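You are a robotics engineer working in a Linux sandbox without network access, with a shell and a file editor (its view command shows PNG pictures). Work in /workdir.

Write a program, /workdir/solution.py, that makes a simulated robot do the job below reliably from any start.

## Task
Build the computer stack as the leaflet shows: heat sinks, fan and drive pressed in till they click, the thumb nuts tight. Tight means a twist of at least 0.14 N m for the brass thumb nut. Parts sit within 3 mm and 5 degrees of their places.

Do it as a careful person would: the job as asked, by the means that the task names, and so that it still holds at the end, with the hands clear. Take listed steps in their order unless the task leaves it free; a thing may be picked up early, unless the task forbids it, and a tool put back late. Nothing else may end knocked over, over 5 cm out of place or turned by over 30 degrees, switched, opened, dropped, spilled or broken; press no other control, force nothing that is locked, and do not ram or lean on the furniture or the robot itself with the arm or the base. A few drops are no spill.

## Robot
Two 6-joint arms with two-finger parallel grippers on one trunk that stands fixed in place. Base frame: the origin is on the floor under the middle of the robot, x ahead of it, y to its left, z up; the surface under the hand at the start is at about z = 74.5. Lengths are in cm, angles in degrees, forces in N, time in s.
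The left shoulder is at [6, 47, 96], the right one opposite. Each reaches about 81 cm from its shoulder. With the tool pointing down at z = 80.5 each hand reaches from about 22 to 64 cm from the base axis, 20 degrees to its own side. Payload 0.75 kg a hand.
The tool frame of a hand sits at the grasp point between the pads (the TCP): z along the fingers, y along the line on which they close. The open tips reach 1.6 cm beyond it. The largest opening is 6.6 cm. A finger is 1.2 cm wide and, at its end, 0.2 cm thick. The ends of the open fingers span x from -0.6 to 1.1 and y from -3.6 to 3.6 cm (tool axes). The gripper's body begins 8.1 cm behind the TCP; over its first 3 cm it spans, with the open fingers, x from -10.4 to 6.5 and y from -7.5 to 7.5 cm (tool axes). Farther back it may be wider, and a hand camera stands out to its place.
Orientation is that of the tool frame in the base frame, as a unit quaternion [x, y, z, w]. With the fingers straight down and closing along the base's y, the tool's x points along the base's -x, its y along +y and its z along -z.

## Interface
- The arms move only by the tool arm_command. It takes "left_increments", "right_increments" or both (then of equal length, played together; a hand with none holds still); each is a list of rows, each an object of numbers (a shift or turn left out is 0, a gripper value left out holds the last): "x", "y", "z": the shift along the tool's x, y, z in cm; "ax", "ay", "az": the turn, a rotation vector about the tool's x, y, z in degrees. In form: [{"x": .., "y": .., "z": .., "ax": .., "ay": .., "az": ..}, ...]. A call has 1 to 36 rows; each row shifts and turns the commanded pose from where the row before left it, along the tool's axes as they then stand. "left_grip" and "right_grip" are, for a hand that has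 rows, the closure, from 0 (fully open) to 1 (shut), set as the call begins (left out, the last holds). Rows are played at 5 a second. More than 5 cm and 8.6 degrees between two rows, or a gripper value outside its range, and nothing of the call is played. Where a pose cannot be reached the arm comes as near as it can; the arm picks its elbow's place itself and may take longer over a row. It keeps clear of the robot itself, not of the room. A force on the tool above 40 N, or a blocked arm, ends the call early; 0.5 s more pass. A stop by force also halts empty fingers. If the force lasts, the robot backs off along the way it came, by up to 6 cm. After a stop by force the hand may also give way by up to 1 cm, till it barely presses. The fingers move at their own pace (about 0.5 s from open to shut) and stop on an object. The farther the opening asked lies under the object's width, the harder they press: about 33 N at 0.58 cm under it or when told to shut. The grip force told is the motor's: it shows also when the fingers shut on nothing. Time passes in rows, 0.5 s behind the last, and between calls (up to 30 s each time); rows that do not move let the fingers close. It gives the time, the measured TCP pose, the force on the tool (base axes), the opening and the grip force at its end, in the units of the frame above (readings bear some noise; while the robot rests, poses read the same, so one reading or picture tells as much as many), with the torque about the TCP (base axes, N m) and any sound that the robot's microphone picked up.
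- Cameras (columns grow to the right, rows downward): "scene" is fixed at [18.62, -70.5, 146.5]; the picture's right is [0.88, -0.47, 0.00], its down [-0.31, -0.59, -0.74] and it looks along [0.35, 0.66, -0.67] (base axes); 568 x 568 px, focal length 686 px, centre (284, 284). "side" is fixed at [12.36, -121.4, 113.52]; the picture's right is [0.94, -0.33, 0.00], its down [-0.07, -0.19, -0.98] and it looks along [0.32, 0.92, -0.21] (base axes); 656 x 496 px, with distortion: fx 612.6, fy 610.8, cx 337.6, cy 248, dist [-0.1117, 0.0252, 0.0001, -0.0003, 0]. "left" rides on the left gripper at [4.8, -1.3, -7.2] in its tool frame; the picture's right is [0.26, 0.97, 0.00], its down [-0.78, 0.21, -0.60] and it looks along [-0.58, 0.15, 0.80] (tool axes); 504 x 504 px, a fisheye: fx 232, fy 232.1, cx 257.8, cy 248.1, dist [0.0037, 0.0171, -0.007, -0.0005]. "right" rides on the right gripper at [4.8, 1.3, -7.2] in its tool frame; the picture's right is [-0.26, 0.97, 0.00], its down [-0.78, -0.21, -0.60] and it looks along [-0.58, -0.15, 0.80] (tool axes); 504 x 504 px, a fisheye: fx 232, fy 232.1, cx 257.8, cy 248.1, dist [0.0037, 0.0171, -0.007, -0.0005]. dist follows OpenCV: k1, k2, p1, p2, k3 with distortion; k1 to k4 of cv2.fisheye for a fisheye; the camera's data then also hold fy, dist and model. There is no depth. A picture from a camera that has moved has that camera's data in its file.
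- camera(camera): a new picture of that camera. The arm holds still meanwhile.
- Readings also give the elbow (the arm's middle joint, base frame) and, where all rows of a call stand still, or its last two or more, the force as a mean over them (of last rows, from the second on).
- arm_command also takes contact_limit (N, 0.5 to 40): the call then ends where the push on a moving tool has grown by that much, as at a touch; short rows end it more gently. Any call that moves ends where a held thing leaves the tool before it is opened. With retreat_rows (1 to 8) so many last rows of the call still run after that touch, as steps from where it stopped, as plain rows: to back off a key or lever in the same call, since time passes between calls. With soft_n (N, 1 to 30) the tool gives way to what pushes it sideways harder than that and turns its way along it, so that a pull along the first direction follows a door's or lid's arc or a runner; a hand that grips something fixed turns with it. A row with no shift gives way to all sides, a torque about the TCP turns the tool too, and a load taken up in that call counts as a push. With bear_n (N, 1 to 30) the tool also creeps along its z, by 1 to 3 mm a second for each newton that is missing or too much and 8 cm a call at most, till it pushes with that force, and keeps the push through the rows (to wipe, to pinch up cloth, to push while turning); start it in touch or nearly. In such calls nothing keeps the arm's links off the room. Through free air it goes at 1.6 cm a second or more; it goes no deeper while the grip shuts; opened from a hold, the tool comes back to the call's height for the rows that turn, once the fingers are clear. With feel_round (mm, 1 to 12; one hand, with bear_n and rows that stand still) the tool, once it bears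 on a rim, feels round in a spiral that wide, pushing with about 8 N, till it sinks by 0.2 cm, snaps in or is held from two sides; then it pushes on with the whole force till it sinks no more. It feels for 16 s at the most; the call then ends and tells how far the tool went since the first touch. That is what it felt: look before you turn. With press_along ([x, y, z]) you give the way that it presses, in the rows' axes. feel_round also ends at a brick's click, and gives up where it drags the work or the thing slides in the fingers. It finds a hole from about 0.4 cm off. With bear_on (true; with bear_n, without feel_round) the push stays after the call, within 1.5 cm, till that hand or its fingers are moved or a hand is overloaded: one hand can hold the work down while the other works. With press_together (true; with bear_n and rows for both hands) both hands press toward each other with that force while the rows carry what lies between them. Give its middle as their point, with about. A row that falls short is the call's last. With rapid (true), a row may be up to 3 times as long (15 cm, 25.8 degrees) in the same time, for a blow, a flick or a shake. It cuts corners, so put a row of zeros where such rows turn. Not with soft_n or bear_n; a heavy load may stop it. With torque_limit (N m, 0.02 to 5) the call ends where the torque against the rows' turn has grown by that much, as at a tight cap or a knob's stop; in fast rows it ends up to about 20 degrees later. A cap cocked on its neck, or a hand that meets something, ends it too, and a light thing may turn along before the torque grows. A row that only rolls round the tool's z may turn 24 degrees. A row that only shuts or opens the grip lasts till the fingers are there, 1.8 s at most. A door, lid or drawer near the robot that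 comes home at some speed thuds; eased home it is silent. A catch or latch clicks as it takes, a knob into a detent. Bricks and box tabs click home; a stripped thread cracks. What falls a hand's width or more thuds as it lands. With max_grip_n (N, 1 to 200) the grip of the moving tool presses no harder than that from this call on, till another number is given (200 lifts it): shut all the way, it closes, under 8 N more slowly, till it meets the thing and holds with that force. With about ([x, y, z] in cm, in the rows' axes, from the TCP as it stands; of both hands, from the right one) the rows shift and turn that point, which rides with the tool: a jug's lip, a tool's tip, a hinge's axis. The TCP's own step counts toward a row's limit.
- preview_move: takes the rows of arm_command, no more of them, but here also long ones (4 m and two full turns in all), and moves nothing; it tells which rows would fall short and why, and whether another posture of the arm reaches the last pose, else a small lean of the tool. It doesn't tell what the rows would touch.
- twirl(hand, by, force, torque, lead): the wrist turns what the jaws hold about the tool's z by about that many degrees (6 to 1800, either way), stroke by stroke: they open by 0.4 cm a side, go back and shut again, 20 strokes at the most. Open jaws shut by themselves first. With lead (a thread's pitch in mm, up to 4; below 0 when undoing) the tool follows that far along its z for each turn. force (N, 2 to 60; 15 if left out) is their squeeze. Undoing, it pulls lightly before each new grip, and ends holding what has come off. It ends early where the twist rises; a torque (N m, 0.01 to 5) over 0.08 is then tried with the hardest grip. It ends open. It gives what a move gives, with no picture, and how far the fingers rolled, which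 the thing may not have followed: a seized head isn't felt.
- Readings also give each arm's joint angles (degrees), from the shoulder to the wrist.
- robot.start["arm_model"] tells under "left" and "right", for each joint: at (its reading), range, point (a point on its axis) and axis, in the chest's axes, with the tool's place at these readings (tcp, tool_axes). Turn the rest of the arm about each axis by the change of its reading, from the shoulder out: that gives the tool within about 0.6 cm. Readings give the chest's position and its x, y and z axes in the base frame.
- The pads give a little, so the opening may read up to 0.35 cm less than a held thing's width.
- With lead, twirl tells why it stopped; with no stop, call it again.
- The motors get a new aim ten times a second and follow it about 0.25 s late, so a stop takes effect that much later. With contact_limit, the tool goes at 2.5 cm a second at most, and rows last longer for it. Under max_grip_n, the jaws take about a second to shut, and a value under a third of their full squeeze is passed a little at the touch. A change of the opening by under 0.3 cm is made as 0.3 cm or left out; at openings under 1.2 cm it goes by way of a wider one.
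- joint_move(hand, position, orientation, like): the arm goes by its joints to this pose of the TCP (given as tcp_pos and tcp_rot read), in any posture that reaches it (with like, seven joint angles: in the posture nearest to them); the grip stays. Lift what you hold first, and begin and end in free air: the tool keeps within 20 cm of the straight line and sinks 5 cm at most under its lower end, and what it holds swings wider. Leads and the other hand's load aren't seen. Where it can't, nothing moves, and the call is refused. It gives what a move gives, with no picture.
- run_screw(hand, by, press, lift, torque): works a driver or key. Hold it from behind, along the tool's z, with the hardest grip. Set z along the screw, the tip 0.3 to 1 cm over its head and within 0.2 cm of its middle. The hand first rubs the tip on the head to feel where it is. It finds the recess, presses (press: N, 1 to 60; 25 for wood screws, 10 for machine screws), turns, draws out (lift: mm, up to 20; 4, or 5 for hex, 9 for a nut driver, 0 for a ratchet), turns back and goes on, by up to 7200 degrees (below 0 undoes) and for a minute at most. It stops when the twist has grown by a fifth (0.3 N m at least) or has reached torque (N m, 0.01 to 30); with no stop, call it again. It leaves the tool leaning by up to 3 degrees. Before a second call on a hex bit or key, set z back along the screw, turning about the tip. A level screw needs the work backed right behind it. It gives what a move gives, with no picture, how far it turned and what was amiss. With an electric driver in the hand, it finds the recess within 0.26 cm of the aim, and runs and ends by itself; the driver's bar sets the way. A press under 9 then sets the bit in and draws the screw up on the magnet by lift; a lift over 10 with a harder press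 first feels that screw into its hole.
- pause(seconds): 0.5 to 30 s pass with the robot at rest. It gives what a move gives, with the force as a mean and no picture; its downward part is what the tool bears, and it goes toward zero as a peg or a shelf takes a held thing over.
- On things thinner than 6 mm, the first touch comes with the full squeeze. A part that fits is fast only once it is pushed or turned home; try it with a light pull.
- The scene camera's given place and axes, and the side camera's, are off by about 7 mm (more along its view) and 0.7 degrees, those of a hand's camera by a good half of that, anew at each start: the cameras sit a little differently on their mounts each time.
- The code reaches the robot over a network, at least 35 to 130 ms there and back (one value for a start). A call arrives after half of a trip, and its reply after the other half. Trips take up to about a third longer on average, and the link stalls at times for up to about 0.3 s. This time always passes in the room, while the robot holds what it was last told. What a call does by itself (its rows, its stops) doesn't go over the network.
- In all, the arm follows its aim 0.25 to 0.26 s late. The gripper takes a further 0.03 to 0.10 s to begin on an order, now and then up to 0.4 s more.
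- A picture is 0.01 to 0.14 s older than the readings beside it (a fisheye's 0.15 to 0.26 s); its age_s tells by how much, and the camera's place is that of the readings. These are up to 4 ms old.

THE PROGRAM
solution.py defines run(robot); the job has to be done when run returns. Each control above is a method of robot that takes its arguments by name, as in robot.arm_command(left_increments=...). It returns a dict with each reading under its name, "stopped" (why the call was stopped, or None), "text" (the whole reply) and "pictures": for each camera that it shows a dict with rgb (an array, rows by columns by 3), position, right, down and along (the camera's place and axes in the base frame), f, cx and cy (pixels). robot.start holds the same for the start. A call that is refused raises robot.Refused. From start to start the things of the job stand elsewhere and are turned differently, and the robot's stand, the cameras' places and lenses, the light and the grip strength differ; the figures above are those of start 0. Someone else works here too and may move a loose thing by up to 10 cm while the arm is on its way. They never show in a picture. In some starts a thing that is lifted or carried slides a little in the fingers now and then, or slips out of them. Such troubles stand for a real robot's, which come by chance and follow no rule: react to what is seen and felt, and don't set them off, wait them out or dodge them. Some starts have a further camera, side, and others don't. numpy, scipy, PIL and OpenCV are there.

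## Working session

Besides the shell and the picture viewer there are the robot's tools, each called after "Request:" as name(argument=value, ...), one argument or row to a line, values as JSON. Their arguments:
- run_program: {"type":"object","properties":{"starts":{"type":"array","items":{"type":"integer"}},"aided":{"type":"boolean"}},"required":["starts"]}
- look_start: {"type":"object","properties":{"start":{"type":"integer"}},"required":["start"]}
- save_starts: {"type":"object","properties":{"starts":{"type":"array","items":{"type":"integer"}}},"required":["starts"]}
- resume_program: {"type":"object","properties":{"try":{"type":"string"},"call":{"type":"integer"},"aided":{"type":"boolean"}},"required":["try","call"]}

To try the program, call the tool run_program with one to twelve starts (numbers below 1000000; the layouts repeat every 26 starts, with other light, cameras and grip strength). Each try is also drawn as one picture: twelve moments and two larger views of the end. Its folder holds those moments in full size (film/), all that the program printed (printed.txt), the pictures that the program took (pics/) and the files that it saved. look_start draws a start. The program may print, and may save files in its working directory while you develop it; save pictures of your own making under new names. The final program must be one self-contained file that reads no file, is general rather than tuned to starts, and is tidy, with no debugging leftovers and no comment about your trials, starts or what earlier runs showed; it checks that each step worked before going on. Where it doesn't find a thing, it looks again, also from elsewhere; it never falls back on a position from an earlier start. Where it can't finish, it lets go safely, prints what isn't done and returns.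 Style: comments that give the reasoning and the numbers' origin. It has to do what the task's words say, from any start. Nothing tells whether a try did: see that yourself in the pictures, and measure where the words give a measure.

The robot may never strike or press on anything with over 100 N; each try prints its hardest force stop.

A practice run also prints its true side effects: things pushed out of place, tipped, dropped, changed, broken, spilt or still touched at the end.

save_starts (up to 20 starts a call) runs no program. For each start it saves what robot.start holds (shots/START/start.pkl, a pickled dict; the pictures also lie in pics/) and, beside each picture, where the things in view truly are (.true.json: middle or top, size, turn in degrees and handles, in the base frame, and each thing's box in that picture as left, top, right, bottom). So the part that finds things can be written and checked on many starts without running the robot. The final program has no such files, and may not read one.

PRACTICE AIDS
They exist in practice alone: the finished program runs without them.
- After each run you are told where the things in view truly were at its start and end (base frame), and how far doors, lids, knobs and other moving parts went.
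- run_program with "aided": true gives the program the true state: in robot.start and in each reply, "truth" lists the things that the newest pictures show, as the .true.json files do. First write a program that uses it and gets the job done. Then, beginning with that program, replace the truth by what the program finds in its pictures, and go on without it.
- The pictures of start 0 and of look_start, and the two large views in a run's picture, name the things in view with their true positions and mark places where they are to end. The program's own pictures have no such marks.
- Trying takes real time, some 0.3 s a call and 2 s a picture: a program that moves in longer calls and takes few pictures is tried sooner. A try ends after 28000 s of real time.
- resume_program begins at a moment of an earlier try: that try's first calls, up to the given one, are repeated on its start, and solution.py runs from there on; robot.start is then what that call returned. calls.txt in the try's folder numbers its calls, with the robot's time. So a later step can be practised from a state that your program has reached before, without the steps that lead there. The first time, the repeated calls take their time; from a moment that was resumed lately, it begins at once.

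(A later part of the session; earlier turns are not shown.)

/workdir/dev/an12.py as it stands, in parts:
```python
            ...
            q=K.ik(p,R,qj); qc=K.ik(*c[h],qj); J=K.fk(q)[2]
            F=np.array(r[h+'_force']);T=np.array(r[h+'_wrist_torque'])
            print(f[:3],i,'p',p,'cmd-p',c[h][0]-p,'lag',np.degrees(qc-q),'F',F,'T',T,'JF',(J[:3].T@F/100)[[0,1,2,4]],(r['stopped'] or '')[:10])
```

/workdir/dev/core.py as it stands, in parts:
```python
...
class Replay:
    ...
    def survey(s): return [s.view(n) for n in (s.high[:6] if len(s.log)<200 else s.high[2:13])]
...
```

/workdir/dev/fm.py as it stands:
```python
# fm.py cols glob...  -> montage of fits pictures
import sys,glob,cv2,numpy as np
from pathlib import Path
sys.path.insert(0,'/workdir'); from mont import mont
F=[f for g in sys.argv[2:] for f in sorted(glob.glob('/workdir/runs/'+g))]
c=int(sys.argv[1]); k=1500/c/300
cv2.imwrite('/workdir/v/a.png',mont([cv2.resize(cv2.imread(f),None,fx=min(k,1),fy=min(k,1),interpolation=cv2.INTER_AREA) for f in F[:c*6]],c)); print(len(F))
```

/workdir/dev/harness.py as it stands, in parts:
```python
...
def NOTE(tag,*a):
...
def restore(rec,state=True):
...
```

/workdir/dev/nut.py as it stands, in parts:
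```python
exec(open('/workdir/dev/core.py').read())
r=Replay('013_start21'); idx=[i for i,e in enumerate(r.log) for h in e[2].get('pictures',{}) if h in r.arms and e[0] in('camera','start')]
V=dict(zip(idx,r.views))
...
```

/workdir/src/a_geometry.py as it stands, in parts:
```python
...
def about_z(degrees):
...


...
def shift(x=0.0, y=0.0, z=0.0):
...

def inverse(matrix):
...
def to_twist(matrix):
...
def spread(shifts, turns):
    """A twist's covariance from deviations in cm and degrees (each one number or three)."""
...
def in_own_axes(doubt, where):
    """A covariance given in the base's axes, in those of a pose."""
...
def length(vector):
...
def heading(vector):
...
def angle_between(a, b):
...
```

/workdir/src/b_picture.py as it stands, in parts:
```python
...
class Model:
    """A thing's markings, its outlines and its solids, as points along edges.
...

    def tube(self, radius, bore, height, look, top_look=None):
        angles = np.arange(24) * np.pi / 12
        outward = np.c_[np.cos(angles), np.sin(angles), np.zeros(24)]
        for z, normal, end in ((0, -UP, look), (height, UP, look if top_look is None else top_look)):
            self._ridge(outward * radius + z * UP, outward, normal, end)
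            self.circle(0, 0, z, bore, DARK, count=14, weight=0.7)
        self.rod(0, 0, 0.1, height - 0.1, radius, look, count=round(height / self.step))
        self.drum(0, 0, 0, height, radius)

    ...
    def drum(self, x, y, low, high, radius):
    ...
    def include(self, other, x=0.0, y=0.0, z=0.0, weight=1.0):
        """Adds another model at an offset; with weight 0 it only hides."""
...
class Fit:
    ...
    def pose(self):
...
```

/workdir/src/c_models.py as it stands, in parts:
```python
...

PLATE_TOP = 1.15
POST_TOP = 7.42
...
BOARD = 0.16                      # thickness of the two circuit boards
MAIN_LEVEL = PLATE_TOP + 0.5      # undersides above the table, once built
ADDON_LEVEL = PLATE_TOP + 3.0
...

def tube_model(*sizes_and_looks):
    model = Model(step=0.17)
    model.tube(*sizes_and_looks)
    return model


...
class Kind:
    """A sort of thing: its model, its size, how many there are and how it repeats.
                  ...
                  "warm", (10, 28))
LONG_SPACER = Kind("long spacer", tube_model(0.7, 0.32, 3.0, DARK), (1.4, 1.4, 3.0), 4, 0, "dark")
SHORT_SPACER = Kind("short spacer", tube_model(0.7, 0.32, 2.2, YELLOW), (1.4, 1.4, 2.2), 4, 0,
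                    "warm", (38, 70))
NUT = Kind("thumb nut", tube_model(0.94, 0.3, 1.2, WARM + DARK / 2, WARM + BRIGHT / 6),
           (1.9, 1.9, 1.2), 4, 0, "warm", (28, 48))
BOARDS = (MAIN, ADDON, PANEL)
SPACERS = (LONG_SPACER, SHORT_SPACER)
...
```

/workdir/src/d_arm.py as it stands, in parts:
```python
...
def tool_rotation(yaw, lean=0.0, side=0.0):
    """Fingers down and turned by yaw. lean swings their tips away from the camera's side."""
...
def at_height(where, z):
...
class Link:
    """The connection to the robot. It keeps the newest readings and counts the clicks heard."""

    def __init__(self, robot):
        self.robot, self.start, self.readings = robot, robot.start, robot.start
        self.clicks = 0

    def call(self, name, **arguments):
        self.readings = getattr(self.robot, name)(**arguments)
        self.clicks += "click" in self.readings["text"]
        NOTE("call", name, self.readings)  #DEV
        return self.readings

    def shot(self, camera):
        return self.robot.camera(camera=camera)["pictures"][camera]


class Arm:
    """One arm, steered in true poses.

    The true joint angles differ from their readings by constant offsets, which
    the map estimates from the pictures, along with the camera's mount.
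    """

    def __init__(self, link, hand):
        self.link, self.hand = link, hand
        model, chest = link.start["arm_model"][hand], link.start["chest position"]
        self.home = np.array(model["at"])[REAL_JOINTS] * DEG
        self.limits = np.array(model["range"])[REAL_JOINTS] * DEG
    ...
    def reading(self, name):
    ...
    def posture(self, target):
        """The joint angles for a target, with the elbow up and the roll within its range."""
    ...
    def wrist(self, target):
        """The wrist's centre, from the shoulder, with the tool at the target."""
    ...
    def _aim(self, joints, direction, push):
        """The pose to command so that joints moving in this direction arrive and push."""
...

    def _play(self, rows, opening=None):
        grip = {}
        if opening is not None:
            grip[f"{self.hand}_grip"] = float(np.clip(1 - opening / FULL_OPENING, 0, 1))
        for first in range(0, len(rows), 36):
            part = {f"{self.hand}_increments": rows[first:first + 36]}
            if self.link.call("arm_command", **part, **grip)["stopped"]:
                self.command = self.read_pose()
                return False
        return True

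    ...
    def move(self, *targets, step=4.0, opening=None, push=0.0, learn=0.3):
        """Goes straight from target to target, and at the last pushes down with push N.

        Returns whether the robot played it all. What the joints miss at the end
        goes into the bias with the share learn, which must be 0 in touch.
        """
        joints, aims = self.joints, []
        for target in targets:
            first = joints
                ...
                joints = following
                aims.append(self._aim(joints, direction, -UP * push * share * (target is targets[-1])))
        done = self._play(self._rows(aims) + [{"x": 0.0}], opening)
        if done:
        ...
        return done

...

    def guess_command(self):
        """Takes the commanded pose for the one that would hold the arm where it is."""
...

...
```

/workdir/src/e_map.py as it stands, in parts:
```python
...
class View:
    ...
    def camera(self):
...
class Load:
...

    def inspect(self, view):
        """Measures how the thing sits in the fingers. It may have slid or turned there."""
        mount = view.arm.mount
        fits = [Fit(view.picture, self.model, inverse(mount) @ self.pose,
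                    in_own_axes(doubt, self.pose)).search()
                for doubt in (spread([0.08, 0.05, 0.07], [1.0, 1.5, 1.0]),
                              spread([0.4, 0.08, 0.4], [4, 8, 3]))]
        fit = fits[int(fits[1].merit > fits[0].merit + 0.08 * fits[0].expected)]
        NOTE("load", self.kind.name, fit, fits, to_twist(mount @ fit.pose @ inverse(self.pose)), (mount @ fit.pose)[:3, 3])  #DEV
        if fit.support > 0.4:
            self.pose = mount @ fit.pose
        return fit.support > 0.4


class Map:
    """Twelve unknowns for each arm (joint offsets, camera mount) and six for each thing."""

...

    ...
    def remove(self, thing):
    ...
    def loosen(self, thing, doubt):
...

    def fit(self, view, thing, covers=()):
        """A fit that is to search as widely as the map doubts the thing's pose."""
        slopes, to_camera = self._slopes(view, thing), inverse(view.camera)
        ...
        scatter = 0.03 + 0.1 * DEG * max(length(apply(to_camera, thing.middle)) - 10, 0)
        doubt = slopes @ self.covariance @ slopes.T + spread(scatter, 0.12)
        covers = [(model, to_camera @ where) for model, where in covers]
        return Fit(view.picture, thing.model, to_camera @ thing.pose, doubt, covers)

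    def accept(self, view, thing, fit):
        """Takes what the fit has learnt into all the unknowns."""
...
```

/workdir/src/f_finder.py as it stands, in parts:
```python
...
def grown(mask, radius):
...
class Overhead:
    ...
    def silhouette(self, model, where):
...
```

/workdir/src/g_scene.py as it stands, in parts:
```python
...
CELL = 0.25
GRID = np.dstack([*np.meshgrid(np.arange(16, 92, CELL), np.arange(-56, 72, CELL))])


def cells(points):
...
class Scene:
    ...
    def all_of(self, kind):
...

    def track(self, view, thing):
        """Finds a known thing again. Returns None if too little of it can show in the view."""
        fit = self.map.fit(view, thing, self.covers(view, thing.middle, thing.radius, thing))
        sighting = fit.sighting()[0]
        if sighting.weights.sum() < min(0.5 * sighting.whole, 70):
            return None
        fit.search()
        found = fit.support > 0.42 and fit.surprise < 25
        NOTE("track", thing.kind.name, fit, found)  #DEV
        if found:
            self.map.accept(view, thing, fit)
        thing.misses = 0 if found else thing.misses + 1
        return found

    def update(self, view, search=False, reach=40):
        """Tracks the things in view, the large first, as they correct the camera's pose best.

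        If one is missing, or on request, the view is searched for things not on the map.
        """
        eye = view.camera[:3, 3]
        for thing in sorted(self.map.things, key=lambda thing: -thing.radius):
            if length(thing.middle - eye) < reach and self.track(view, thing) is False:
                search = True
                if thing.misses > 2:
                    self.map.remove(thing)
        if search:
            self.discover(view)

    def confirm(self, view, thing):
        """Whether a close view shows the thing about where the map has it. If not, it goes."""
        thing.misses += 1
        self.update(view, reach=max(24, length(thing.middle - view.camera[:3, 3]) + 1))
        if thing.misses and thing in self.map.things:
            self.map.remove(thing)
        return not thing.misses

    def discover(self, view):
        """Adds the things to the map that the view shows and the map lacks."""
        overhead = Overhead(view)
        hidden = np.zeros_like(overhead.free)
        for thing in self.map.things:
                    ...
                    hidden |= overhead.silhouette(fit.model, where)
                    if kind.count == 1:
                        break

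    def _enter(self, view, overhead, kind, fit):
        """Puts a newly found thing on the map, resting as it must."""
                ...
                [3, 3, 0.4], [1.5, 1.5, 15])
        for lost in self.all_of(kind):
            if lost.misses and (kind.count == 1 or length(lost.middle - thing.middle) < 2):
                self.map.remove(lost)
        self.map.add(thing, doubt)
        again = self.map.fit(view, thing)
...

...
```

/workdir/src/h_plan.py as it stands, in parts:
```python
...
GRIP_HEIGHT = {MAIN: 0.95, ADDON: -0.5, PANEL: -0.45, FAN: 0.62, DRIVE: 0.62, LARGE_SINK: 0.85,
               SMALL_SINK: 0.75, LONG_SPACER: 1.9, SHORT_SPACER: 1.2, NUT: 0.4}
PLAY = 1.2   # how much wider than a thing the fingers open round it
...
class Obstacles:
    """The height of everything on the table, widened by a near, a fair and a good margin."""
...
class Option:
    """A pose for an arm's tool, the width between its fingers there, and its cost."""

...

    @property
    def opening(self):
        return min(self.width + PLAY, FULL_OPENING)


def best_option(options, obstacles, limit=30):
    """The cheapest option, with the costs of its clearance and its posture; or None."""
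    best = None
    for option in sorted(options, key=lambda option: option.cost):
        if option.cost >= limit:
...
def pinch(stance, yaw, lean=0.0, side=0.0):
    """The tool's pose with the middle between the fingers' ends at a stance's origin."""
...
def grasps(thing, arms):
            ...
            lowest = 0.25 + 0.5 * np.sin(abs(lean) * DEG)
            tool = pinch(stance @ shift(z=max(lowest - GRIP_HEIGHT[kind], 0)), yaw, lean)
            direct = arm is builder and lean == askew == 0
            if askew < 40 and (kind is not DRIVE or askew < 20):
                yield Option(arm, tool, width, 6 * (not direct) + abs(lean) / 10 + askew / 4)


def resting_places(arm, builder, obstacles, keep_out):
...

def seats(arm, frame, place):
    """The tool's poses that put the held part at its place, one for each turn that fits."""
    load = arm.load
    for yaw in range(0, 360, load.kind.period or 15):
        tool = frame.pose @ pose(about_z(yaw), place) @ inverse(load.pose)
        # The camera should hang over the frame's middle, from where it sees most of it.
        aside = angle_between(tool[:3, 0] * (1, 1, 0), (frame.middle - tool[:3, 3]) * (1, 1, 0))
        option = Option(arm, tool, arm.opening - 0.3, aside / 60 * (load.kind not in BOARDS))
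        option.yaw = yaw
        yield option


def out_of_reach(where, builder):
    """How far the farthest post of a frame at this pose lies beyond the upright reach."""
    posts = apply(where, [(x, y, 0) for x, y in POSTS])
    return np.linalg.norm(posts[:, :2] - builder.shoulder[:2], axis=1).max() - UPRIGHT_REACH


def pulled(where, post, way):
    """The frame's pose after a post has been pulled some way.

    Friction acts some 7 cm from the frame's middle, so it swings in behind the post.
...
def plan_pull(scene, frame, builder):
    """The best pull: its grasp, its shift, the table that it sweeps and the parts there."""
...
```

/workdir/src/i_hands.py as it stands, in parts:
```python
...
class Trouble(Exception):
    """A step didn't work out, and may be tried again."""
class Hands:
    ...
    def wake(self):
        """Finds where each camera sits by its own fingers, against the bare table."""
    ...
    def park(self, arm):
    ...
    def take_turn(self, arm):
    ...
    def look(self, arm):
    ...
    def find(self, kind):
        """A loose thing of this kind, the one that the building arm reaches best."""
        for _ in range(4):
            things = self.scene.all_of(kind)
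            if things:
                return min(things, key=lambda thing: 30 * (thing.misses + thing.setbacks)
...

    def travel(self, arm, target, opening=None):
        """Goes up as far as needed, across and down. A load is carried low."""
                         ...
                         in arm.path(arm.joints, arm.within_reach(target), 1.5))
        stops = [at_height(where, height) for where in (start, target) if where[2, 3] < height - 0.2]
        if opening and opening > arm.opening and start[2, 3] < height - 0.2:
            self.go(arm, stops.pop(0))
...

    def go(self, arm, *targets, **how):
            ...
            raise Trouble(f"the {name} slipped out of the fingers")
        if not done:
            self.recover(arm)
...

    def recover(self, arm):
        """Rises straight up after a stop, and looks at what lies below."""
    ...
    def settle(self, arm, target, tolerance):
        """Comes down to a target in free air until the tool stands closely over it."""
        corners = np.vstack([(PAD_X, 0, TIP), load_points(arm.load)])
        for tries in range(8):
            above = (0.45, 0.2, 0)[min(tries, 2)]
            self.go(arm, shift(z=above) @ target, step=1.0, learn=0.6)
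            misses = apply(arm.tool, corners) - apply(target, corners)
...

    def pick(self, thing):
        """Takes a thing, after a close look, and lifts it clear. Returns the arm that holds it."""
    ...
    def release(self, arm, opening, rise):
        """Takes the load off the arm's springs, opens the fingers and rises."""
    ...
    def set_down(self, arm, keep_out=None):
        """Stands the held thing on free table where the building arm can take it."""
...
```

```bash
cd /workdir; cp -r src /tmp/src_013; python - <<'EOF'
def edit(name, *pairs):
    p=f'/workdir/src/{name}.py'; s=open(p).read()
    for a,b in pairs:
        assert s.count(a)==1,(name,a,s.count(a)); s=s.replace(a,b)
    open(p,'w').write(s)
def between(name,a,b,new):
    p=f'/workdir/src/{name}.py'; s=open(p).read(); i=s.index(a); j=s.index(b,i) if b else len(s)
    open(p,'w').write(s[:i]+new+s[j:])
open('/workdir/dev/ed.py','w').write('''def edit(name, *pairs):
    p=f'/workdir/src/{name}.py'; s=open(p).read()
    for a,b in pairs:
        assert s.count(a)==1,(name,a,s.count(a)); s=s.replace(a,b)
    open(p,'w').write(s)
def between(name,a,b,new):
    p=f'/workdir/src/{name}.py'; s=open(p).read(); i=s.index(a); j=s.index(b,i) if b else len(s)
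    open(p,'w').write(s[:i]+new+s[j:])
''')
edit('b_picture',('def tube(self, radius, bore, height, look, top_look=None):','def tube(self, radius, bore, height, look, top_look):'),
 ('(height, UP, look if top_look is None else top_look)','(height, UP, top_look)'))
edit('c_models',('PLATE_TOP = 1.15','PLATE_TOP = 1.13'),('MAIN_LEVEL = PLATE_TOP + 0.5 ','MAIN_LEVEL = PLATE_TOP + 0.55'),
 ('''def tube_model(*sizes_and_looks):
    model = Model(step=0.17)
    model.tube(*sizes_and_looks)
    return model
''','''def spacer_model(height, look):
    model = Model(step=0.17)
    model.tube(0.7, 0.32, height, look, look)
    return model


def nut_model():
    """A knurled head on a narrow collar. Its sides lie in its own shade."""
    head, model = Model(step=0.17), Model()
    head.tube(0.955, 0.305, 0.9, WARM + DARK / 2, WARM)
    model.include(head, z=0.3)
    model.drum(0, 0, 0, 0.3, 0.55)
    return model
'''),('tube_model(0.7, 0.32, 3.0, DARK)','spacer_model(3.0, DARK)'),('tube_model(0.7, 0.32, 2.2, YELLOW)','spacer_model(2.2, YELLOW)'))
between('c_models','NUT = Kind(','BOARDS =','NUT = Kind("thumb nut", nut_model(), (1.9, 1.9, 1.2), 4, 0, "warm", (28, 48))\n')
edit('d_arm',('''It keeps the newest readings and counts the clicks heard.''','''It keeps the newest readings and counts the snaps heard.'''),
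 ('self.clicks = 0','self.snaps = 0'),
 ('''        self.clicks += "click" in self.readings["text"]''','''        self.snaps += any(sound in self.readings.get("heard", "") for sound in ("snap", "click"))'''),
 ('''    def _play(self, rows, opening=None):
        grip = {}
        if opening is not None:
            grip[f"{self.hand}_grip"] =''','''    def _play(self, rows, opening=None, **settings):
        if opening is not None:
            settings[f"{self.hand}_grip"] ='''),('**part, **grip)','**part, **settings)'),
 ('''                aims.append(self._aim(joints, direction, -UP * push * share * (target is targets[-1])))''',
  '''                force = push * share * (target is targets[-1])
                aims.append(self._aim(joints, direction, -UP * force))'''),
 ('''    def guess_command(self):''','''    def roll(self, degrees, step, **settings):
        """Turns about the tool's axis, by the last joint alone. Returns whether it got there."""
        count = int(abs(degrees) / step) + 1
        self.command = self.command @ pose(about_z(degrees))
        return self._play([{"az": float(degrees / count)}] * count, **settings)

    def guess_command(self):'''))
edit('e_map',('''    def fit(self, view, thing, covers=()):
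        """A fit that is to search as widely as the map doubts the thing's pose."""''','''    def fit(self, view, thing, covers=(), more=np.zeros((6, 6))):
        """A fit that is to search as widely as the map doubts the thing's pose, and more."""'''),
 ('''slopes.T + spread(scatter, 0.12)
''','''slopes.T + spread(scatter, 0.12)
        doubt += in_own_axes(more, thing.pose)
'''))
between('e_map','    def inspect(self, view):','class Map:','''    def inspect(self, view):
        """Measures how the thing sits in the fingers. It may have slid or turned there."""
        mount, best = view.arm.mount, None
        for doubt in (spread([0.08, 0.05, 0.07], [1.0, 1.5, 1.0]),
                      spread([0.3, 0.06, 0.3], [2, 6, 2]), spread([0.6, 0.08, 0.6], [3, 14, 3])):
            fit = Fit(view.picture, self.model, inverse(mount) @ self.pose,
                      in_own_axes(doubt, self.pose)).search()
            if best is None or fit.merit > best.merit + 0.08 * best.expected:
                best = fit
        NOTE("load", self.kind.name, best, to_twist(mount @ best.pose @ inverse(self.pose)), (mount @ best.pose)[:3, 3])  #DEV
        if best.support > 0.4:
            self.pose = mount @ best.pose
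        return best.support > 0.4


''')
between('g_scene','    def track(self, view, thing):','    def discover(self, view):','''    def track(self, view, thing):
        """Finds a known thing again. Returns None if too little of it can show in the view."""
        covers = self.covers(view, thing.middle, thing.radius, thing)
        fit = self.map.fit(view, thing, covers)
        sighting = fit.sighting()[0]
        if sighting.weights.sum() < min(0.5 * sighting.whole, 70):
            return None
        fit.search()
        found = fit.support > 0.42 and fit.surprise < 16
        if not found or fit.support < 0.6:
            # It may have been nudged, which mustn't be taken for an error of the arm.
            wider = self.map.fit(view, thing, covers, NUDGE).search()
            if wider.support > (fit.support + 0.1 if found else 0.55) and wider.surprise < 16:
                self.map.loosen(thing, NUDGE)
                fit, found = wider, True
                NOTE("nudged", thing.kind.name, fit, fit.twist)  #DEV
        NOTE("track", thing.kind.name, fit, found)  #DEV
        if found:
            self.map.accept(view, thing, fit)
        thing.misses = 0 if found else thing.misses + 1
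        return found

    def update(self, view, search=False, reach=40):
        """Tracks the things in view, the large first, as they correct the camera's pose best.

        If one is missing, or on request, the view is searched for things not on the map.
        """
        eye = view.camera[:3, 3]
        for thing in sorted(self.map.things, key=lambda thing: -thing.radius):
            if length(thing.middle - eye) < reach and self.track(view, thing) is False:
                search = True
        if search:
            self.discover(view)

    def confirm(self, view, thing):
        """Whether a close view shows the thing about where the map has it."""
        thing.misses += 1
        self.update(view, reach=max(24, length(thing.middle - view.camera[:3, 3]) + 1))
        return not thing.misses and thing in self.map.things

    def _forget(self, overhead):
        """A missed thing stays an obstacle until its place is seen bare or it is found anew."""
        for thing in [thing for thing in self.map.things if thing.misses]:
            shape = overhead.silhouette(thing.model, thing.pose)
            others = sum(not other.misses for other in self.all_of(thing.kind))
            if others >= self.loose[thing.kind] or (
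                    np.count_nonzero(overhead.bare & shape) > 0.75 * np.count_nonzero(shape)):
                self.map.remove(thing)

''')
edit('g_scene',('''                    if kind.count == 1:
                        break
''','''                    if kind.count == 1:
                        break
        self._forget(overhead)
'''),('''        for lost in self.all_of(kind):
            if lost.misses and (kind.count == 1 or length(lost.middle - thing.middle) < 2):
                self.map.remove(lost)
''','''        for lost in [lost for lost in self.map.things if lost.misses]:
            if (lost.kind is kind or lost.kind in SMALL_PARTS) and (
                    length(lost.middle - thing.middle) < 1.5):
                self.map.remove(lost)
'''),('''GRID = np.dstack([*np.meshgrid(np.arange(16, 92, CELL), np.arange(-56, 72, CELL))])
''','''GRID = np.dstack([*np.meshgrid(np.arange(16, 92, CELL), np.arange(-56, 72, CELL))])
NUDGE = spread([0.6, 0.6, 0.02], [0.1, 0.1, 5])
'''))
edit('h_plan',('NUT: 0.4}','NUT: 0.5}'),
 ('''            tool = pinch(stance @ shift(z=max(lowest - GRIP_HEIGHT[kind], 0)), yaw, lean)
            direct = arm is builder and lean == askew == 0
''','''            tool = pinch(stance @ shift(z=max(lowest - GRIP_HEIGHT[kind], 0)), yaw, lean)
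            direct = arm is builder and lean == askew == 0
            if direct and kind is NUT:
                # The wrist is to spin it, so it is taken near the wrist's axis.
                tool = tool @ shift(PAD_X - 0.08)
'''))
between('h_plan','def seats(arm, frame, place):','def out_of_reach','''def seats(arm, frame, place):
    """The tool's poses that put the held part at its place, one for each turn that fits."""
    load = arm.load
    for yaw in range(0, 360, load.kind.period or 15):
        tool = frame.pose @ pose(about_z(yaw), place) @ inverse(load.pose)
        # The camera should hang over the frame's middle, from where it sees most of it.
        aside = angle_between(tool[:3, 0] * (1, 1, 0), (frame.middle - tool[:3, 3]) * (1, 1, 0))
        option = Option(arm, tool, arm.opening - 0.3, aside / 60 * (load.kind not in BOARDS))
        option.seat = pose(about_z(yaw), place)
        yield option


def presses(arm, frame, top):
    """The tool's poses with the shut fingers' ends on a point of the frame."""
    for yaw in range(0, 360, 15):
        option = Option(arm, pinch(frame.pose @ shift(*top), yaw), -PLAY, 0)
        option.cost = angle_between(option.tool[:3, 0], arm.tool[:3, 0]) / 60
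        yield option


''')
EOF
cat > src/j_job.py <<'EOF'
# ---------------------------------------------------------------------------
# The job
# ---------------------------------------------------------------------------

# The leaflet's steps: the part, its place in the frame's axes, and the height at which its
# underside meets the pins, the socket's rim or the post that guides it there.
ON_MAIN, ON_ADDON = MAIN_LEVEL + BOARD, ADDON_LEVEL + BOARD
STEPS = ([(MAIN, (0, 0, MAIN_LEVEL), MAIN_LEVEL + 0.5),
          (LARGE_SINK, (-1.0, 1.0, ON_MAIN + 0.1), ON_MAIN + 0.5),
          (SMALL_SINK, (3.2, 0.2, ON_MAIN + 0.1), ON_MAIN + 0.5)]
         + [(LONG_SPACER, (x, y, PLATE_TOP), POST_TOP) for x, y in POSTS]
         + [(ADDON, (0, 0, ADDON_LEVEL), POST_TOP),
            (FAN, (-2.3, 0, ON_ADDON), ON_ADDON + 0.4),
            (DRIVE, (2.7, 0, ON_ADDON), ON_ADDON + 0.4)]
         + [(SHORT_SPACER, (x, y, ON_ADDON), POST_TOP) for x, y in POSTS]
         + [(PANEL, (0, 0, PANEL_LEVEL), POST_TOP)]
         + [(NUT, (x, y, PANEL_LEVEL + 0.3), POST_TOP) for x, y in POSTS])
SNAPPING = (LARGE_SINK, SMALL_SINK, FAN, DRIVE)
OVER_POSTS = POST_TOP + 1.3
ROLL_RANGE = 160   # degrees either way, 15 short of the last joint's stops


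class Job(Hands):
    """Builds the stack step by step."""

    def __init__(self, robot):
        super().__init__(robot)
        self.built = []

    def note_built(self, index):
        kind, place, _ = STEPS[index]
        self.built.append(index)
        self.scene.models[FRAME].include(kind.model, *place)
        self.scene.loose[kind] -= 1

    def draw_frame_near(self):
        """Pulls the frame by a post until the building arm reaches all posts upright."""
        arm, scene = self.builder, self.scene
        for _ in range(14):
            frame = self.find(FRAME)
            if out_of_reach(frame.pose, arm) <= 0.5:
                return
            plan = plan_pull(scene, frame, arm)
            if plan is None:
                raise Trouble("the frame can't be reached")
            grasp, way, swept, parts = plan
            NOTE("pull", way, [part.kind.name for part in parts], grasp.cost, out_of_reach(frame.pose, arm))  #DEV
            if parts:
                self.set_down(self.pick(parts[0]), grown(swept, 1.0 / CELL))
                continue
            self.take_turn(arm)
            hold = inverse(frame.pose) @ grasp.tool
            self.travel(arm, at_height(grasp.tool, TABLE + POST_TOP + TIP + 1.5), grasp.opening)
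            if not scene.confirm(self.look(arm), frame):
                continue
            tool = frame.pose @ hold
            self.go(arm, at_height(tool, TABLE + POST_TOP + TIP + 0.5), step=1.0, learn=0.6)
            self.go(arm, tool, step=1.5, learn=0)
            arm.grip(0)
            before = arm.tool
            if arm.opening > 0.15:
                arm.move(shift(*way * min(1, 9 / length(way))) @ tool, step=0.7, learn=0)
            gone = arm.tool[:3, 3] - before[:3, 3]
            self.release(arm, grasp.opening, POST_TOP)
            frame.pose = pulled(frame.pose, (hold @ (PAD_X, 0, TIP, 1))[:2], gone * (1, 1, 0))
            scene.map.loosen(frame, spread([0.8, 0.8, 0], [0, 0, 7]))
            self.view_frame(frame)
        raise Trouble("the frame didn't come within reach")

    def view_frame(self, frame):
        """Looks at the whole frame with open fingers."""
        arm = self.builder
        yaw = heading(frame.middle - arm.shoulder)
        self.travel(arm, pose(tool_rotation(yaw), frame.pose[:3, 3] + about_z(yaw) @ (2, 0, 13)),
                    FULL_OPENING)
        self.scene.confirm(self.look(arm), frame)

    def touched(self, frame):
        """The frame stands loose, so each touch may have shifted it a little."""
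        self.scene.map.loosen(frame, spread([0.12, 0.12, 0], [0, 0, 0.8]))

    def fetch(self, kind):
        """Gets a part into the building hand, by way of the table where need be."""
        for _ in range(4):
            arm = self.pick(self.find(kind))
            if arm is self.builder and arm.load.sits_well:
                return
            self.set_down(arm)
        raise Trouble(f"the {kind.name} couldn't be taken upright")

    def sight(self, frame, seat):
        """Looks at the frame and the held part, and returns the tool's pose with that seated."""
        arm, view = self.builder, self.look(self.builder)
        self.scene.update(view, reach=24)
        if frame.misses or frame not in self.scene.map.things:
            raise Trouble("the frame isn't where it was")
        if not (arm.load.inspect(view) and arm.load.sits_well):
            raise Trouble(f"the {arm.load.kind.name} has slid in the fingers")
        return frame.pose @ seat @ inverse(arm.load.pose)

    def insert(self, frame, place, entry):
        """Lowers the held part into its place, and returns the tool's pose there."""
        arm, kind = self.builder, self.builder.load.kind
        option = best_option(seats(arm, frame, place), Obstacles(self.scene), 200)
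        if option is None:
            raise Trouble(f"the {kind.name} can't be brought to its place as it is held")
        NOTE("seat", kind.name, option.cost)  #DEV
        above, depth = shift(z=OVER_POSTS - place[2]), entry - place[2]
        lookout = above @ option.tool
        if kind in BOARDS:
            # A board hides what is under it, so the frame is looked at from beside it.
            lookout = min((shift(*side * lookout[:3, 1] * (1, 1, 0)) @ lookout
                           for side in (-11, 11)), key=lambda where: length(arm.wrist(where)))
        self.travel(arm, lookout)
        tool = self.sight(frame, option.seat)
        if kind is NUT:
            # It goes on with the wrist wound back, so that the first stroke is a long one.
            spin = pose(about_z(ROLL_RANGE - arm.posture(tool)[5] / DEG))
            option.seat = option.seat @ spin
            tool = frame.pose @ option.seat @ inverse(arm.load.pose)
        if kind in BOARDS or entry < POST_TOP:
            self.go(arm, above @ tool, step=2.5)
        for attempt in range(7):
            if attempt or kind not in SPACERS:
                self.go(arm, shift(z=depth + 1.0) @ tool, step=1.5, learn=0.3 * (not attempt))
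                tool = self.sight(frame, option.seat)
            # After two misses the aim circles round, in case the pictures mislead.
            aim = shift(*about_z(137 * attempt) @ (0.03 * attempt * (attempt > 1), 0, 0)) @ tool
            self.settle(arm, shift(z=depth + 0.25) @ aim, 0.07)
            if self.lower(aim, depth):
                return aim
            self.touched(frame)
        self.go(arm, shift(z=depth + 1.0) @ tool, step=1.5, learn=0)
        raise Trouble(f"the {kind.name} doesn't go into its place")

    def lower(self, tool, depth):
        """Goes down in stages, as long as the part follows. Returns whether it is down."""
        arm = self.builder
        # The tool ends up to 0.15 cm from its aim; a part that sits on a post's tip or on a
        # rim holds it at least 0.35 cm higher. A nut stops at the start of the thread.
        stages = [(depth - 0.9, 0.28), (depth - 1.6, 0.5), (0.05, 0.5)] if depth > 2 else [
            (0, 0.5 if arm.load.kind in (NUT, PANEL) else 0.3)]
        for height, allowed in stages:
            self.go(arm, shift(z=height) @ tool, step=0.35 if height > depth - 1 else 0.9,
                    push=5 * (not height), learn=0)
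            NOTE("gap", arm.load.kind.name, arm.tool[2, 3] - tool[2, 3] - height, allowed)  #DEV
            if arm.tool[2, 3] - tool[2, 3] > height + allowed:
                return False
        return True

    def press_home(self, frame, top):
        """Presses on a part's top with the shut fingers, ever harder, until it snaps."""
        arm, snaps = self.builder, self.link.snaps
        option = best_option(presses(arm, frame, top), Obstacles(self.scene), 200)
        self.go(arm, at_height(option.tool, arm.tool[2, 3]), opening=0)
        self.go(arm, shift(z=0.6) @ option.tool, step=1.5, learn=0.6)
        for push in (10, 18, 25, 31, 36):
            done = arm.move(option.tool, step=0.3, push=push, learn=0)
            NOTE("gap", "press", arm.tool[2, 3] - option.tool[2, 3], push)  #DEV
            if self.link.snaps > snaps or not done:
                break
        if not done:
            self.recover(arm)
        self.go(arm, at_height(option.tool, TABLE + OVER_POSTS + TIP + 0.7), step=1.5, learn=0)
        return self.link.snaps > snaps

    def screw_down(self, tool):
        """Turns the nut, stroke by stroke, until it is tight. Returns whether it got tight."""
        arm, axis = self.builder, tool @ self.builder.load.pose
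        arm.load = None
        for stroke in range(12):
            wound = pinch(axis @ shift(z=0.75), heading(arm.tool[:3, 0]) + 180) @ shift(PAD_X)
            if stroke:
                arm.move(wound, learn=0)
                arm.grip(0)
                arm.move(arm.tool, push=5, learn=0)
            turn_left = arm.reading("joint angles")[-1] + ROLL_RANGE
            done = arm.roll(turn_left, 20, torque_limit=0.1)
            NOTE("gap", "roll", (inverse(axis) @ arm.tool)[:3, 3], arm.reading("joint angles")[-1], arm.reading("wrist_torque"), arm.opening)  #DEV
            if not done:
                return True
            arm.move(arm.tool, opening=2.9, learn=0)
            arm.roll(-2 * ROLL_RANGE, 23)
        return False

    def fit_part(self, index):
        arm, (kind, place, entry) = self.builder, STEPS[index]
        self.fetch(kind)
        frame, snaps = self.find(FRAME), self.link.snaps
        tool = self.insert(frame, place, entry)
        self.touched(frame)
        if kind is NUT:
            self.screw_down(tool)
        self.release(arm, arm.opening + 1.0, TABLE + OVER_POSTS + TIP + 0.7 - arm.tool[2, 3])
        if kind in SNAPPING and self.link.snaps == snaps:
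            self.press_home(frame, np.add(place, kind.size[2] * UP))
        arm.grip(FULL_OPENING)
        view = self.look(arm)
        self.scene.confirm(view, frame)
        check = Fit(view.picture, kind.model, inverse(view.camera) @ frame.pose @ shift(*place),
                    spread(0.15, 1.5), [(frame.model, inverse(view.camera) @ frame.pose)]).search()
        NOTE("check", kind.name, check)  #DEV
        self.note_built(index)

    def build(self):
        self.wake()
        self.survey()
        for index in range(len(STEPS)):
            NOTE("step", self, index)  #DEV
            for _ in range(3):
                try:
                    if not self.builder.load:
                        self.draw_frame_near()
                    self.fit_part(index)
                    break
                except Trouble as trouble:
                    NOTE("trouble", str(trouble))  #DEV
                    for arm in self.arms:
                        if arm.load:
                            self.set_down(arm)
            else:
                print("not done:", STEPS[index][0].name)
                break
        self.park(self.active)


def run(robot):
    Job(robot).build()
EOF
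python - <<'EOF'
exec(open('/workdir/dev/ed.py').read())
edit('e_map',('''    def inspect(self, view):''','''    @property
    def sits_well(self):
        """Whether it can be built in as it is held. A nut must lie on the wrist's axis."""
        lean = angle_between(self.pose[:3, 2], -UP)
        if self.kind is NUT:
            return lean < 4 and abs(self.pose[0, 3]) < 0.25
        return lean < (35 if self.kind in BOARDS else 6)

    def inspect(self, view):'''))
edit('i_hands',('''            things = self.scene.all_of(kind)
''','''            things = [thing for thing in self.scene.all_of(kind) if thing.misses < 2]
'''),('''        for tries in range(8):
            above = (0.45, 0.2, 0)[min(tries, 2)]
''','''        for tries, above in enumerate((0.3, 0, 0, 0, 0)):
'''),('''        stops = [at_height(where, height) for where in (start, target) if where[2, 3] < height - 0.2]
''','''            # A thing that has gone missing may stand anywhere.
            lost = max([thing.kind.size[2] for thing in self.scene.map.things if thing.misses] + [0])
            height = max(height, TABLE + lost + 0.5 + (points @ -start[2, :3]).max())
        stops = [at_height(where, height) for where in (start, target)
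                 if where[2, 3] < height - 0.2]
'''))
EOF
cat > solution.py <<'EOF'
RESUME=('013_start21',670)
exec(open('/workdir/dev/harness.py').read())
def experiment(rec):
    job=restore(rec,False); arm=job.builder
    for i in range(15): job.note_built(i)
    job.wake(); job.survey(); NOTE('step',job)
    def st():
        T=[arm.reading('wrist_torque')[2]]; r=job.link.readings
        for _ in range(2): arm._play([{'x':0.}]); T.append(arm.reading('wrist_torque')[2])
        return f"q7 {arm.reading('joint angles')[6]} w{arm.opening} g{arm.reading('grasp_force')} Tz {T} {r['stopped'] or ''} {r.get('heard','')}"
    for i in (15,):
        kind,place,entry=STEPS[i]
        for _ in range(5):
            try:
                job.fetch(kind); frame=job.find(FRAME); tool=job.insert(frame,place,entry); break
            except Trouble as t:
                print(t)
                if arm.load: job.set_down(arm)
        print('tight',job.screw_down(tool),job.link.readings['text'][:300],st()); job.look(arm)
        arm.move(arm.tool,opening=2.9,learn=0); arm.roll(arm.reading('joint angles')[-1]-160,23); print('open',st()); arm.grip(0); print('shut',st())
        for j in range(16): arm.roll(6,3); print(' fine',st())
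        job.release(arm,2.9,3); arm.grip(6.6); job.touched(frame); job.scene.confirm(job.look(arm),frame)
EOF
```

```text
(no output)
```

Request:
resume_program(
  try="013_start21",
  call=670,
  aided=true,
)

```text
start 21: the program ran to its end; ended at 1381 s after 167 calls; force stops 0; side effects: none; picture: runs/017_start21/film.png
truly, at the start (base frame, cm): stack frame middle [47.5, 13.3, 78.2], turned -98.0 degrees; main board middle [33.2, 41.8, 75.4], turned 178.0 degrees; add-on board middle [46.4, 33.5, 76.2], turned -90.0 degrees; vented top panel middle [55.6, 33.6, 75.8], turned -90.0 degrees; long spacer middle [61.2, 9.0, 76.0], turned 35.0 degrees; short spacer middle [35.5, -22.4, 75.6], turned -159.0 degrees; long spacer middle [60.7, -15.1, 76.0], turned 35.0 degrees; short spacer middle [63.0, -18.6, 75.6], turned -16.0 degrees; long spacer middle [32.9, -5.8, 76.0], turned -36.0 degrees; short spacer middle [30.3, -11.9, 75.6], turned -151.0 degrees; long spacer middle [46.3, 2.0, 76.0], turned 61.0 degrees; short spacer middle [35.7, -18.7, 75.6], turned 8.0 degrees; large heat sink middle [31.0, 17.5, 75.3], turned -165.0 degrees; small heat sink middle [53.5, -23.8, 75.2], turned 4.0 degrees; small fan middle [37.0, 16.5, 75.1], turned -101.0 degrees; finned drive middle [61.1, 13.7, 75.1], turned 77.0 degrees
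truly, at the end (base frame, cm): stack frame middle [47.0, 17.5, 78.2], turned -101.0 degrees; main board middle [47.0, 17.5, 77.1], turned -101.0 degrees; add-on board middle [46.9, 17.4, 79.1], turned -101.0 degrees; vented top panel middle [46.9, 17.5, 81.1], turned -101.0 degrees; long spacer middle [48.1, 11.7, 77.1], turned 49.0 degrees; short spacer middle [48.1, 11.5, 79.8], turned -28.0 degrees; long spacer middle [45.8, 23.4, 77.1], turned 106.0 degrees; long spacer middle [43.8, 12.4, 77.1], turned -43.0 degrees; short spacer middle [43.7, 12.4, 79.8], turned -32.0 degrees; small heat sink middle [46.6, 14.3, 77.3], turned 169.0 degrees; small fan middle [47.3, 19.7, 79.5], turned 79.0 degrees; finned drive middle [46.4, 14.8, 79.4], turned -101.0 degrees; brass thumb nut middle [55.4, -0.9, 75.1], turned 153.0 degrees; brass thumb nut middle [59.4, -5.6, 75.1], turned -124.0 degrees; brass thumb nut middle [45.8, 23.4, 82.0], turned 55.0 degrees; brass thumb nut middle [34.0, 9.0, 75.1], turned 34.0 degrees
tight True time: 1320.1
left_tcp_pos: [45.77, 23.08, 84.17]
left_tcp_rot: [0.938, 0.347, -0.022, -0.012]
left_force: [-0.5, -0.1, -0.9]
left_wrist_torque: [0.17, 0.09, -0.03]
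left_grip_width: 1.75
left_grasp_force: 31.5
left_joint angles: [30.6, 31.9, 0.0, 86.4, 1.1, 64.3, -109.4]
left_elbow: [23.99, 36.39, 11 q7 -109.4 w1.75 g31.0 Tz [-0.03, -0.04, -0.02] stopped in row 6 (left hand): the torque grew by the amount asked; the commanded pose is now the measured one 
open q7 159.7 w2.94 g0.1 Tz [-0.06, -0.08, -0.08]  
shut q7 160.1 w0.0 g21.3 Tz [0.01, 0.02, 0.01]  
 fine q7 154.7 w0.0 g21.3 Tz [0.03, 0.04, 0.09]  
 fine q7 148.5 w0.0 g21.6 Tz [0.05, 0.04, 0.01]  
 fine q7 142.2 w0.0 g21.5 Tz [-0.01, -0.01, 0.0]  
 fine q7 136.1 w0.0 g21.3 Tz [-0.02, 0.02, -0.01]  
 fine q7 130.0 w0.0 g21.8 Tz [-0.02, 0.0, -0.01]  
 fine q7 123.9 w0.0 g21.1 Tz [0.05, -0.01, -0.03]  
 fine q7 118.1 w0.0 g21.3 Tz [-0.01, -0.01, -0.02]  
 fine q7 111.9 w0.0 g21.4 Tz [-0.03, -0.01, 0.01]  
 fine q7 106.3 w0.0 g21.0 Tz [0.01, -0.04, -0.03]  
 fine q7 100.4 w0.0 g21.7 Tz [0.07, 0.01, 0.06]  
 fine q7 94.0 w0.0 g21.6 Tz [-0.02, -0.02, -0.04]  
 fine q7 88.6 w0.0 g21.7 Tz [0.05, 0.04, 0.04]  
 fine q7 82.6 w0.0 g21.7 Tz [0.02, 0.06, 0.02]  
 fine q7 76.3 w0.0 g21.4 Tz [0.05, 0.05, 0.02]  
 fine q7 70.3 w0.0 g21.4 Tz [-0.05, -0.04, -0.03]  
 fine q7 64.2 w0.0 g21.5 Tz [-0.02, -0.01, -0.02]  
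calls 838 sim 1381 real 334 cpu 25
```

```bash
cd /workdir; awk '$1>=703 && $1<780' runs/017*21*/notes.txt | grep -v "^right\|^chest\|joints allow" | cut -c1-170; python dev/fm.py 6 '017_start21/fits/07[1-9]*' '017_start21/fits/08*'
```

```text
703 t1133 move right [-0.05  0.02  0.  ] 0.00 [4.9, 3.0, 1.1] 6.60
704 t1138 move left [-0.16  0.18 -0.29] 0.00 [-4.8, 8.4, 1.9] 6.60
705 t1138 track frame sup 0.66 exp 123 sur 3 True
705 t1138 track thumb nut sup 0.74 exp 44 sur 2 True
705 t1138 track thumb nut sup 0.76 exp 44 sur 1 True
705 t1138 grasp left thumb nut [30.15 10.36 75.1 ] 0.00 0.00
706 t1140 move left [ 0.06  0.17 -0.18] 0.00 [-5.9, 7.5, 1.7] 3.10
707 t1141 move left [-0.01  0.01 -0.05] 0.00 [-2.4, 3.9, 3.2] 3.10
708 t1142 move left [-0.06  0.1  -0.15] 0.00 [-1.7, 4.0, 2.9] 3.10
709 t1143 closed 1.75 1.90 [-0.03 -0.05  0.01][ 0.1 -0.1 -0. ]
710 t1145 move left [ 0.07 -0.02 -0.09] 0.00 [0.7, -0.8, -7.5] 1.75
711 t1145 load thumb nut sup 0.76 exp 26 sur 1 [-0.08  0.02 -0.01][0.1 0.1 0. ] [-0.1   0.01  1.97]
711 t1145 seat thumb nut 0.41
712 t1152 move left [-0.09 -0.09 -0.09] 0.00 [-3.9, 3.2, 1.3] 1.75
713 t1152 track frame sup 0.84 exp 207 sur 2 True
713 t1152 load thumb nut sup 0.42 exp 26 sur 0 [-0.03  0.03  0.03][0.2 0.1 0. ] [-0.12  0.03  2.  ]
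714 t1155 move left [ 0.13 -0.04  0.1 ] 0.00 [-7.5, 4.2, -0.1] 1.75
715 t1155 track frame sup 0.81 exp 309 sur 6 True
715 t1155 load thumb nut sup 0.50 exp 26 sur 1 [-0.03  0.    0.05][0.1 0.3 0. ] [-0.14  0.03  2.05]
716 t1157 move left [0.1  0.02 0.03] 0.00 [-10.0, 6.2, 0.3] 1.75
717 t1158 move left [-0.04 -0.01  0.08] 0.00 [-2.6, 1.0, 0.8] 1.75
717 t1158 settle 1 0.04 [-0.03 -0.02  0.08]
718 t1160 move left [-0.05  0.03  0.35] 5 [-0.6, 0.2, 15.4] 1.75
718 t1160 gap thumb nut 0.35 0.50
719 t1166 gap roll [-0.11  0.01  2.2 ] -159.70 [0.13, 0.11, -0.03] 1.75
720 t1167 move left [-0.1   0.01 -0.36] 0.00 [2.5, -1.4, -2.9] 2.94
723 t1179 move left [ 0.02  0.03 -0.07] 0.00 [7.5, -3.8, -3.4] 2.94
725 t1181 move left [-0.  0.  0.] 5 [3.3, -2.2, 2.2] 1.78
726 t1184 gap roll [0.08 0.02 2.32] -159.70 [-0.07, 0.11, 0.03] 1.78
727 t1186 move left [ 0.07 -0.01  0.06] 0.00 [4.2, -2.4, -0.1] 2.87
729 t1197 move left [-0.04  0.01 -0.08] 0.00 [9.1, -5.3, -2.4] 2.87
731 t1199 move left [-0.07 -0.01 -0.  ] 5 [-3.8, 2.7, -0.7] 1.75
732 t1201 gap roll [ 0.25 -0.02  2.3 ] -159.40 [-0.07, 0.22, 0.08] 1.75
733 t1202 move left [-0.08  0.04 -0.  ] 0.00 [-6.3, 4.1, -0.4] 2.87
735 t1214 move left [ 0.12 -0.07  0.14] 0.00 [-0.5, 0.1, 1.0] 2.87
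737 t1216 move left [-0.08 -0.02  0.01] 5 [-0.8, -0.1, 0.8] 1.78
738 t1218 gap roll [-0.02 -0.19  2.52] -159.50 [0.0, 0.25, 0.04] 1.78
739 t1219 move left [-0.28 -0.16 -0.01] 0.00 [-0.3, 0.9, -2.2] 2.87
741 t1230 move left [-0.13  0.03  0.03] 0.00 [3.7, -3.2, -0.6] 2.87
743 t1232 move left [-0.01  0.01  0.01] 5 [-0.6, 2.7, -0.1] 1.75
744 t1235 gap roll [ 0.14 -0.23  2.4 ] -159.30 [-0.27, -0.09, 0.08] 1.75
745 t1236 move left [-0.15  0.06  0.01] 0.00 [-5.4, 4.2, -3.0] 2.84
747 t1248 move left [-0.03 -0.12  0.12] 0.00 [3.6, -1.5, 0.2] 2.84
749 t1250 move left [-0.03  0.01 -0.01] 5 [2.3, -0.1, 0.5] 1.78
750 t1252 gap roll [ 0.39 -0.32  2.57] -159.30 [0.02, 0.26, 0.1] 1.78
751 t1253 move left [-0.12 -0.14  0.01] 0.00 [0.3, 0.3, -2.6] 2.87
753 t1264 move left [-0.05 -0.09  0.19] 0.00 [-2.5, 2.0, 1.1] 2.87
755 t1266 move left [-0.05  0.02 -0.  ] 5 [1.9, -0.1, -1.7] 1.75
756 t1269 gap roll [ 0.37 -0.4   2.66] -159.50 [0.28, 0.21, 0.01] 1.75
757 t1270 move left [-0.17 -0.05 -0.01] 0.00 [2.9, -1.2, -2.1] 2.84
759 t1282 move left [-0.04 -0.14  0.21] 0.00 [-3.3, 1.8, 0.4] 2.84
761 t1284 move left [-0.04  0.01 -0.01] 5 [0.7, -0.8, -1.9] 1.78
762 t1287 gap roll [ 0.28 -0.47  2.81] -159.10 [0.1, 0.28, 0.07] 1.78
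763 t1288 move left [-0.09 -0.06  0.02] 0.00 [1.0, -0.6, -1.9] 2.90
765 t1299 move left [-0.27 -0.02 -0.04] 0.00 [-3.7, 1.2, 1.9] 2.90
767 t1301 move left [-0.05  0.01 -0.  ] 5 [-1.8, 3.1, -0.7] 1.75
768 t1304 gap roll [ 0.56 -0.55  2.52] -159.40 [-0.03, -0.14, 0.02] 1.75
769 t1305 move left [-0.14 -0.07  0.03] 0.00 [-2.5, 2.3, -1.9] 2.84
771 t1316 move left [ 0.06 -0.17  0.15] 0.00 [-9.3, 6.1, 0.1] 2.84
773 t1318 move left [-0.02  0.02 -0.01] 5 [3.6, -0.7, -1.7] 1.75
774 t1320 call arm_command stopped in row 6 (left hand): the torque grew by the amount asked; the commanded pose is now the measured one stopped in row 6 (left hand): the
774 t1320 gap roll [0.55 0.13 2.9 ] -109.40 [0.17, 0.09, -0.03] 1.75
778 t1323 move left [ 0.14 -0.15  0.17] 0.00 [3.0, -0.7, -4.3] 2.94
6
```

```bash
cd /workdir; python - <<'EOF'
exec(open('/workdir/dev/ed.py').read())
between('d_arm','    def roll(self','    def guess_command','''    def roll(self, degrees, step, opening=None, feed=0.0, **settings):
        """Turns about the tool's axis, by the last joint alone. Returns whether it got there."""
        count = int(abs(degrees) / step) + 1
        self.command = self.command @ pose(about_z(degrees), feed * UP)
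        rows = [{"az": float(degrees / count), "z": feed / count}] * count
        # The fingers get 0.6 s to open or shut first.
        return self._play([{"x": 0.0}] * 3 * (opening is not None) + rows, opening, **settings)

''')
between('j_job','    def screw_down','    def fit_part','''    def centre_on(self, nut):
        """Brings the open fingers' axis onto a nut on its post. Returns the nut's pose."""
        arm, view = self.builder, self.look(self.builder)
        fit = Fit(view.picture, NUT.model, inverse(view.camera) @ nut,
                  spread([0.2, 0.2, 0.08], 0.5)).search()
        NOTE("check", "nut", fit)  #DEV
        if fit.support > 0.35:
            nut = at_height(pose(place=(view.camera @ fit.pose)[:3, 3]), nut[2, 3])
        # The fingers' ends stay midway between the panel and the nut's top.
        tool = pose(tool_rotation(heading(arm.tool[:3, 0]) + 180), nut[:3, 3])
        tool = at_height(tool, TABLE + PANEL_LEVEL + 0.3 + 0.55 + TIP)
        for _ in range(3):
            if length((arm.tool - tool)[:3, 3] * (1, 1, 0.5)) < 0.12:
                break
            arm.move(tool, learn=0.3)
        return nut

    def screw_down(self, tool):
        """Turns the nut, stroke by stroke, until it is tight. Returns whether it got tight."""
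        arm, nut = self.builder, shift(z=0.3) @ tool @ self.builder.load.pose
        arm.load = None
        for stroke in range(12):
            if stroke:
                arm.move(arm.tool, learn=0)
                arm.roll(arm.reading("joint angles")[-1] - ROLL_RANGE, 23, opening=2.9)
                nut = self.centre_on(at_height(nut, max(nut[2, 3] - 0.06, tool[2, 3] - 2.0)))
            before = arm.tool[:3, 3] - nut[:3, 3]  #DEV
            done = arm.roll(arm.reading("joint angles")[-1] + ROLL_RANGE, 20, opening=0,
                            feed=0.1, torque_limit=0.1)
            NOTE("gap", "roll", nut[:3, 3], before, arm.tool[:3, 3] - nut[:3, 3], arm.reading("joint angles")[-1], arm.reading("wrist_torque")[2], arm.opening)  #DEV
            if not done:
                self.nut = nut  #DEV
                return True
        return False

''')
EOF
sed -i "s/arm.move(arm.tool,opening=2.9,learn=0); arm.roll(arm.reading('joint angles')\[-1\]-160,23); print('open',st());/arm.move(arm.tool,learn=0); arm.roll(arm.reading('joint angles')[-1]-160,23,opening=2.9); job.centre_on(job.nut); print('open',st());/; s/range(16): arm.roll(6,3)/range(14): arm.roll(8,3)/" solution.py
```

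```text
(no output)
```

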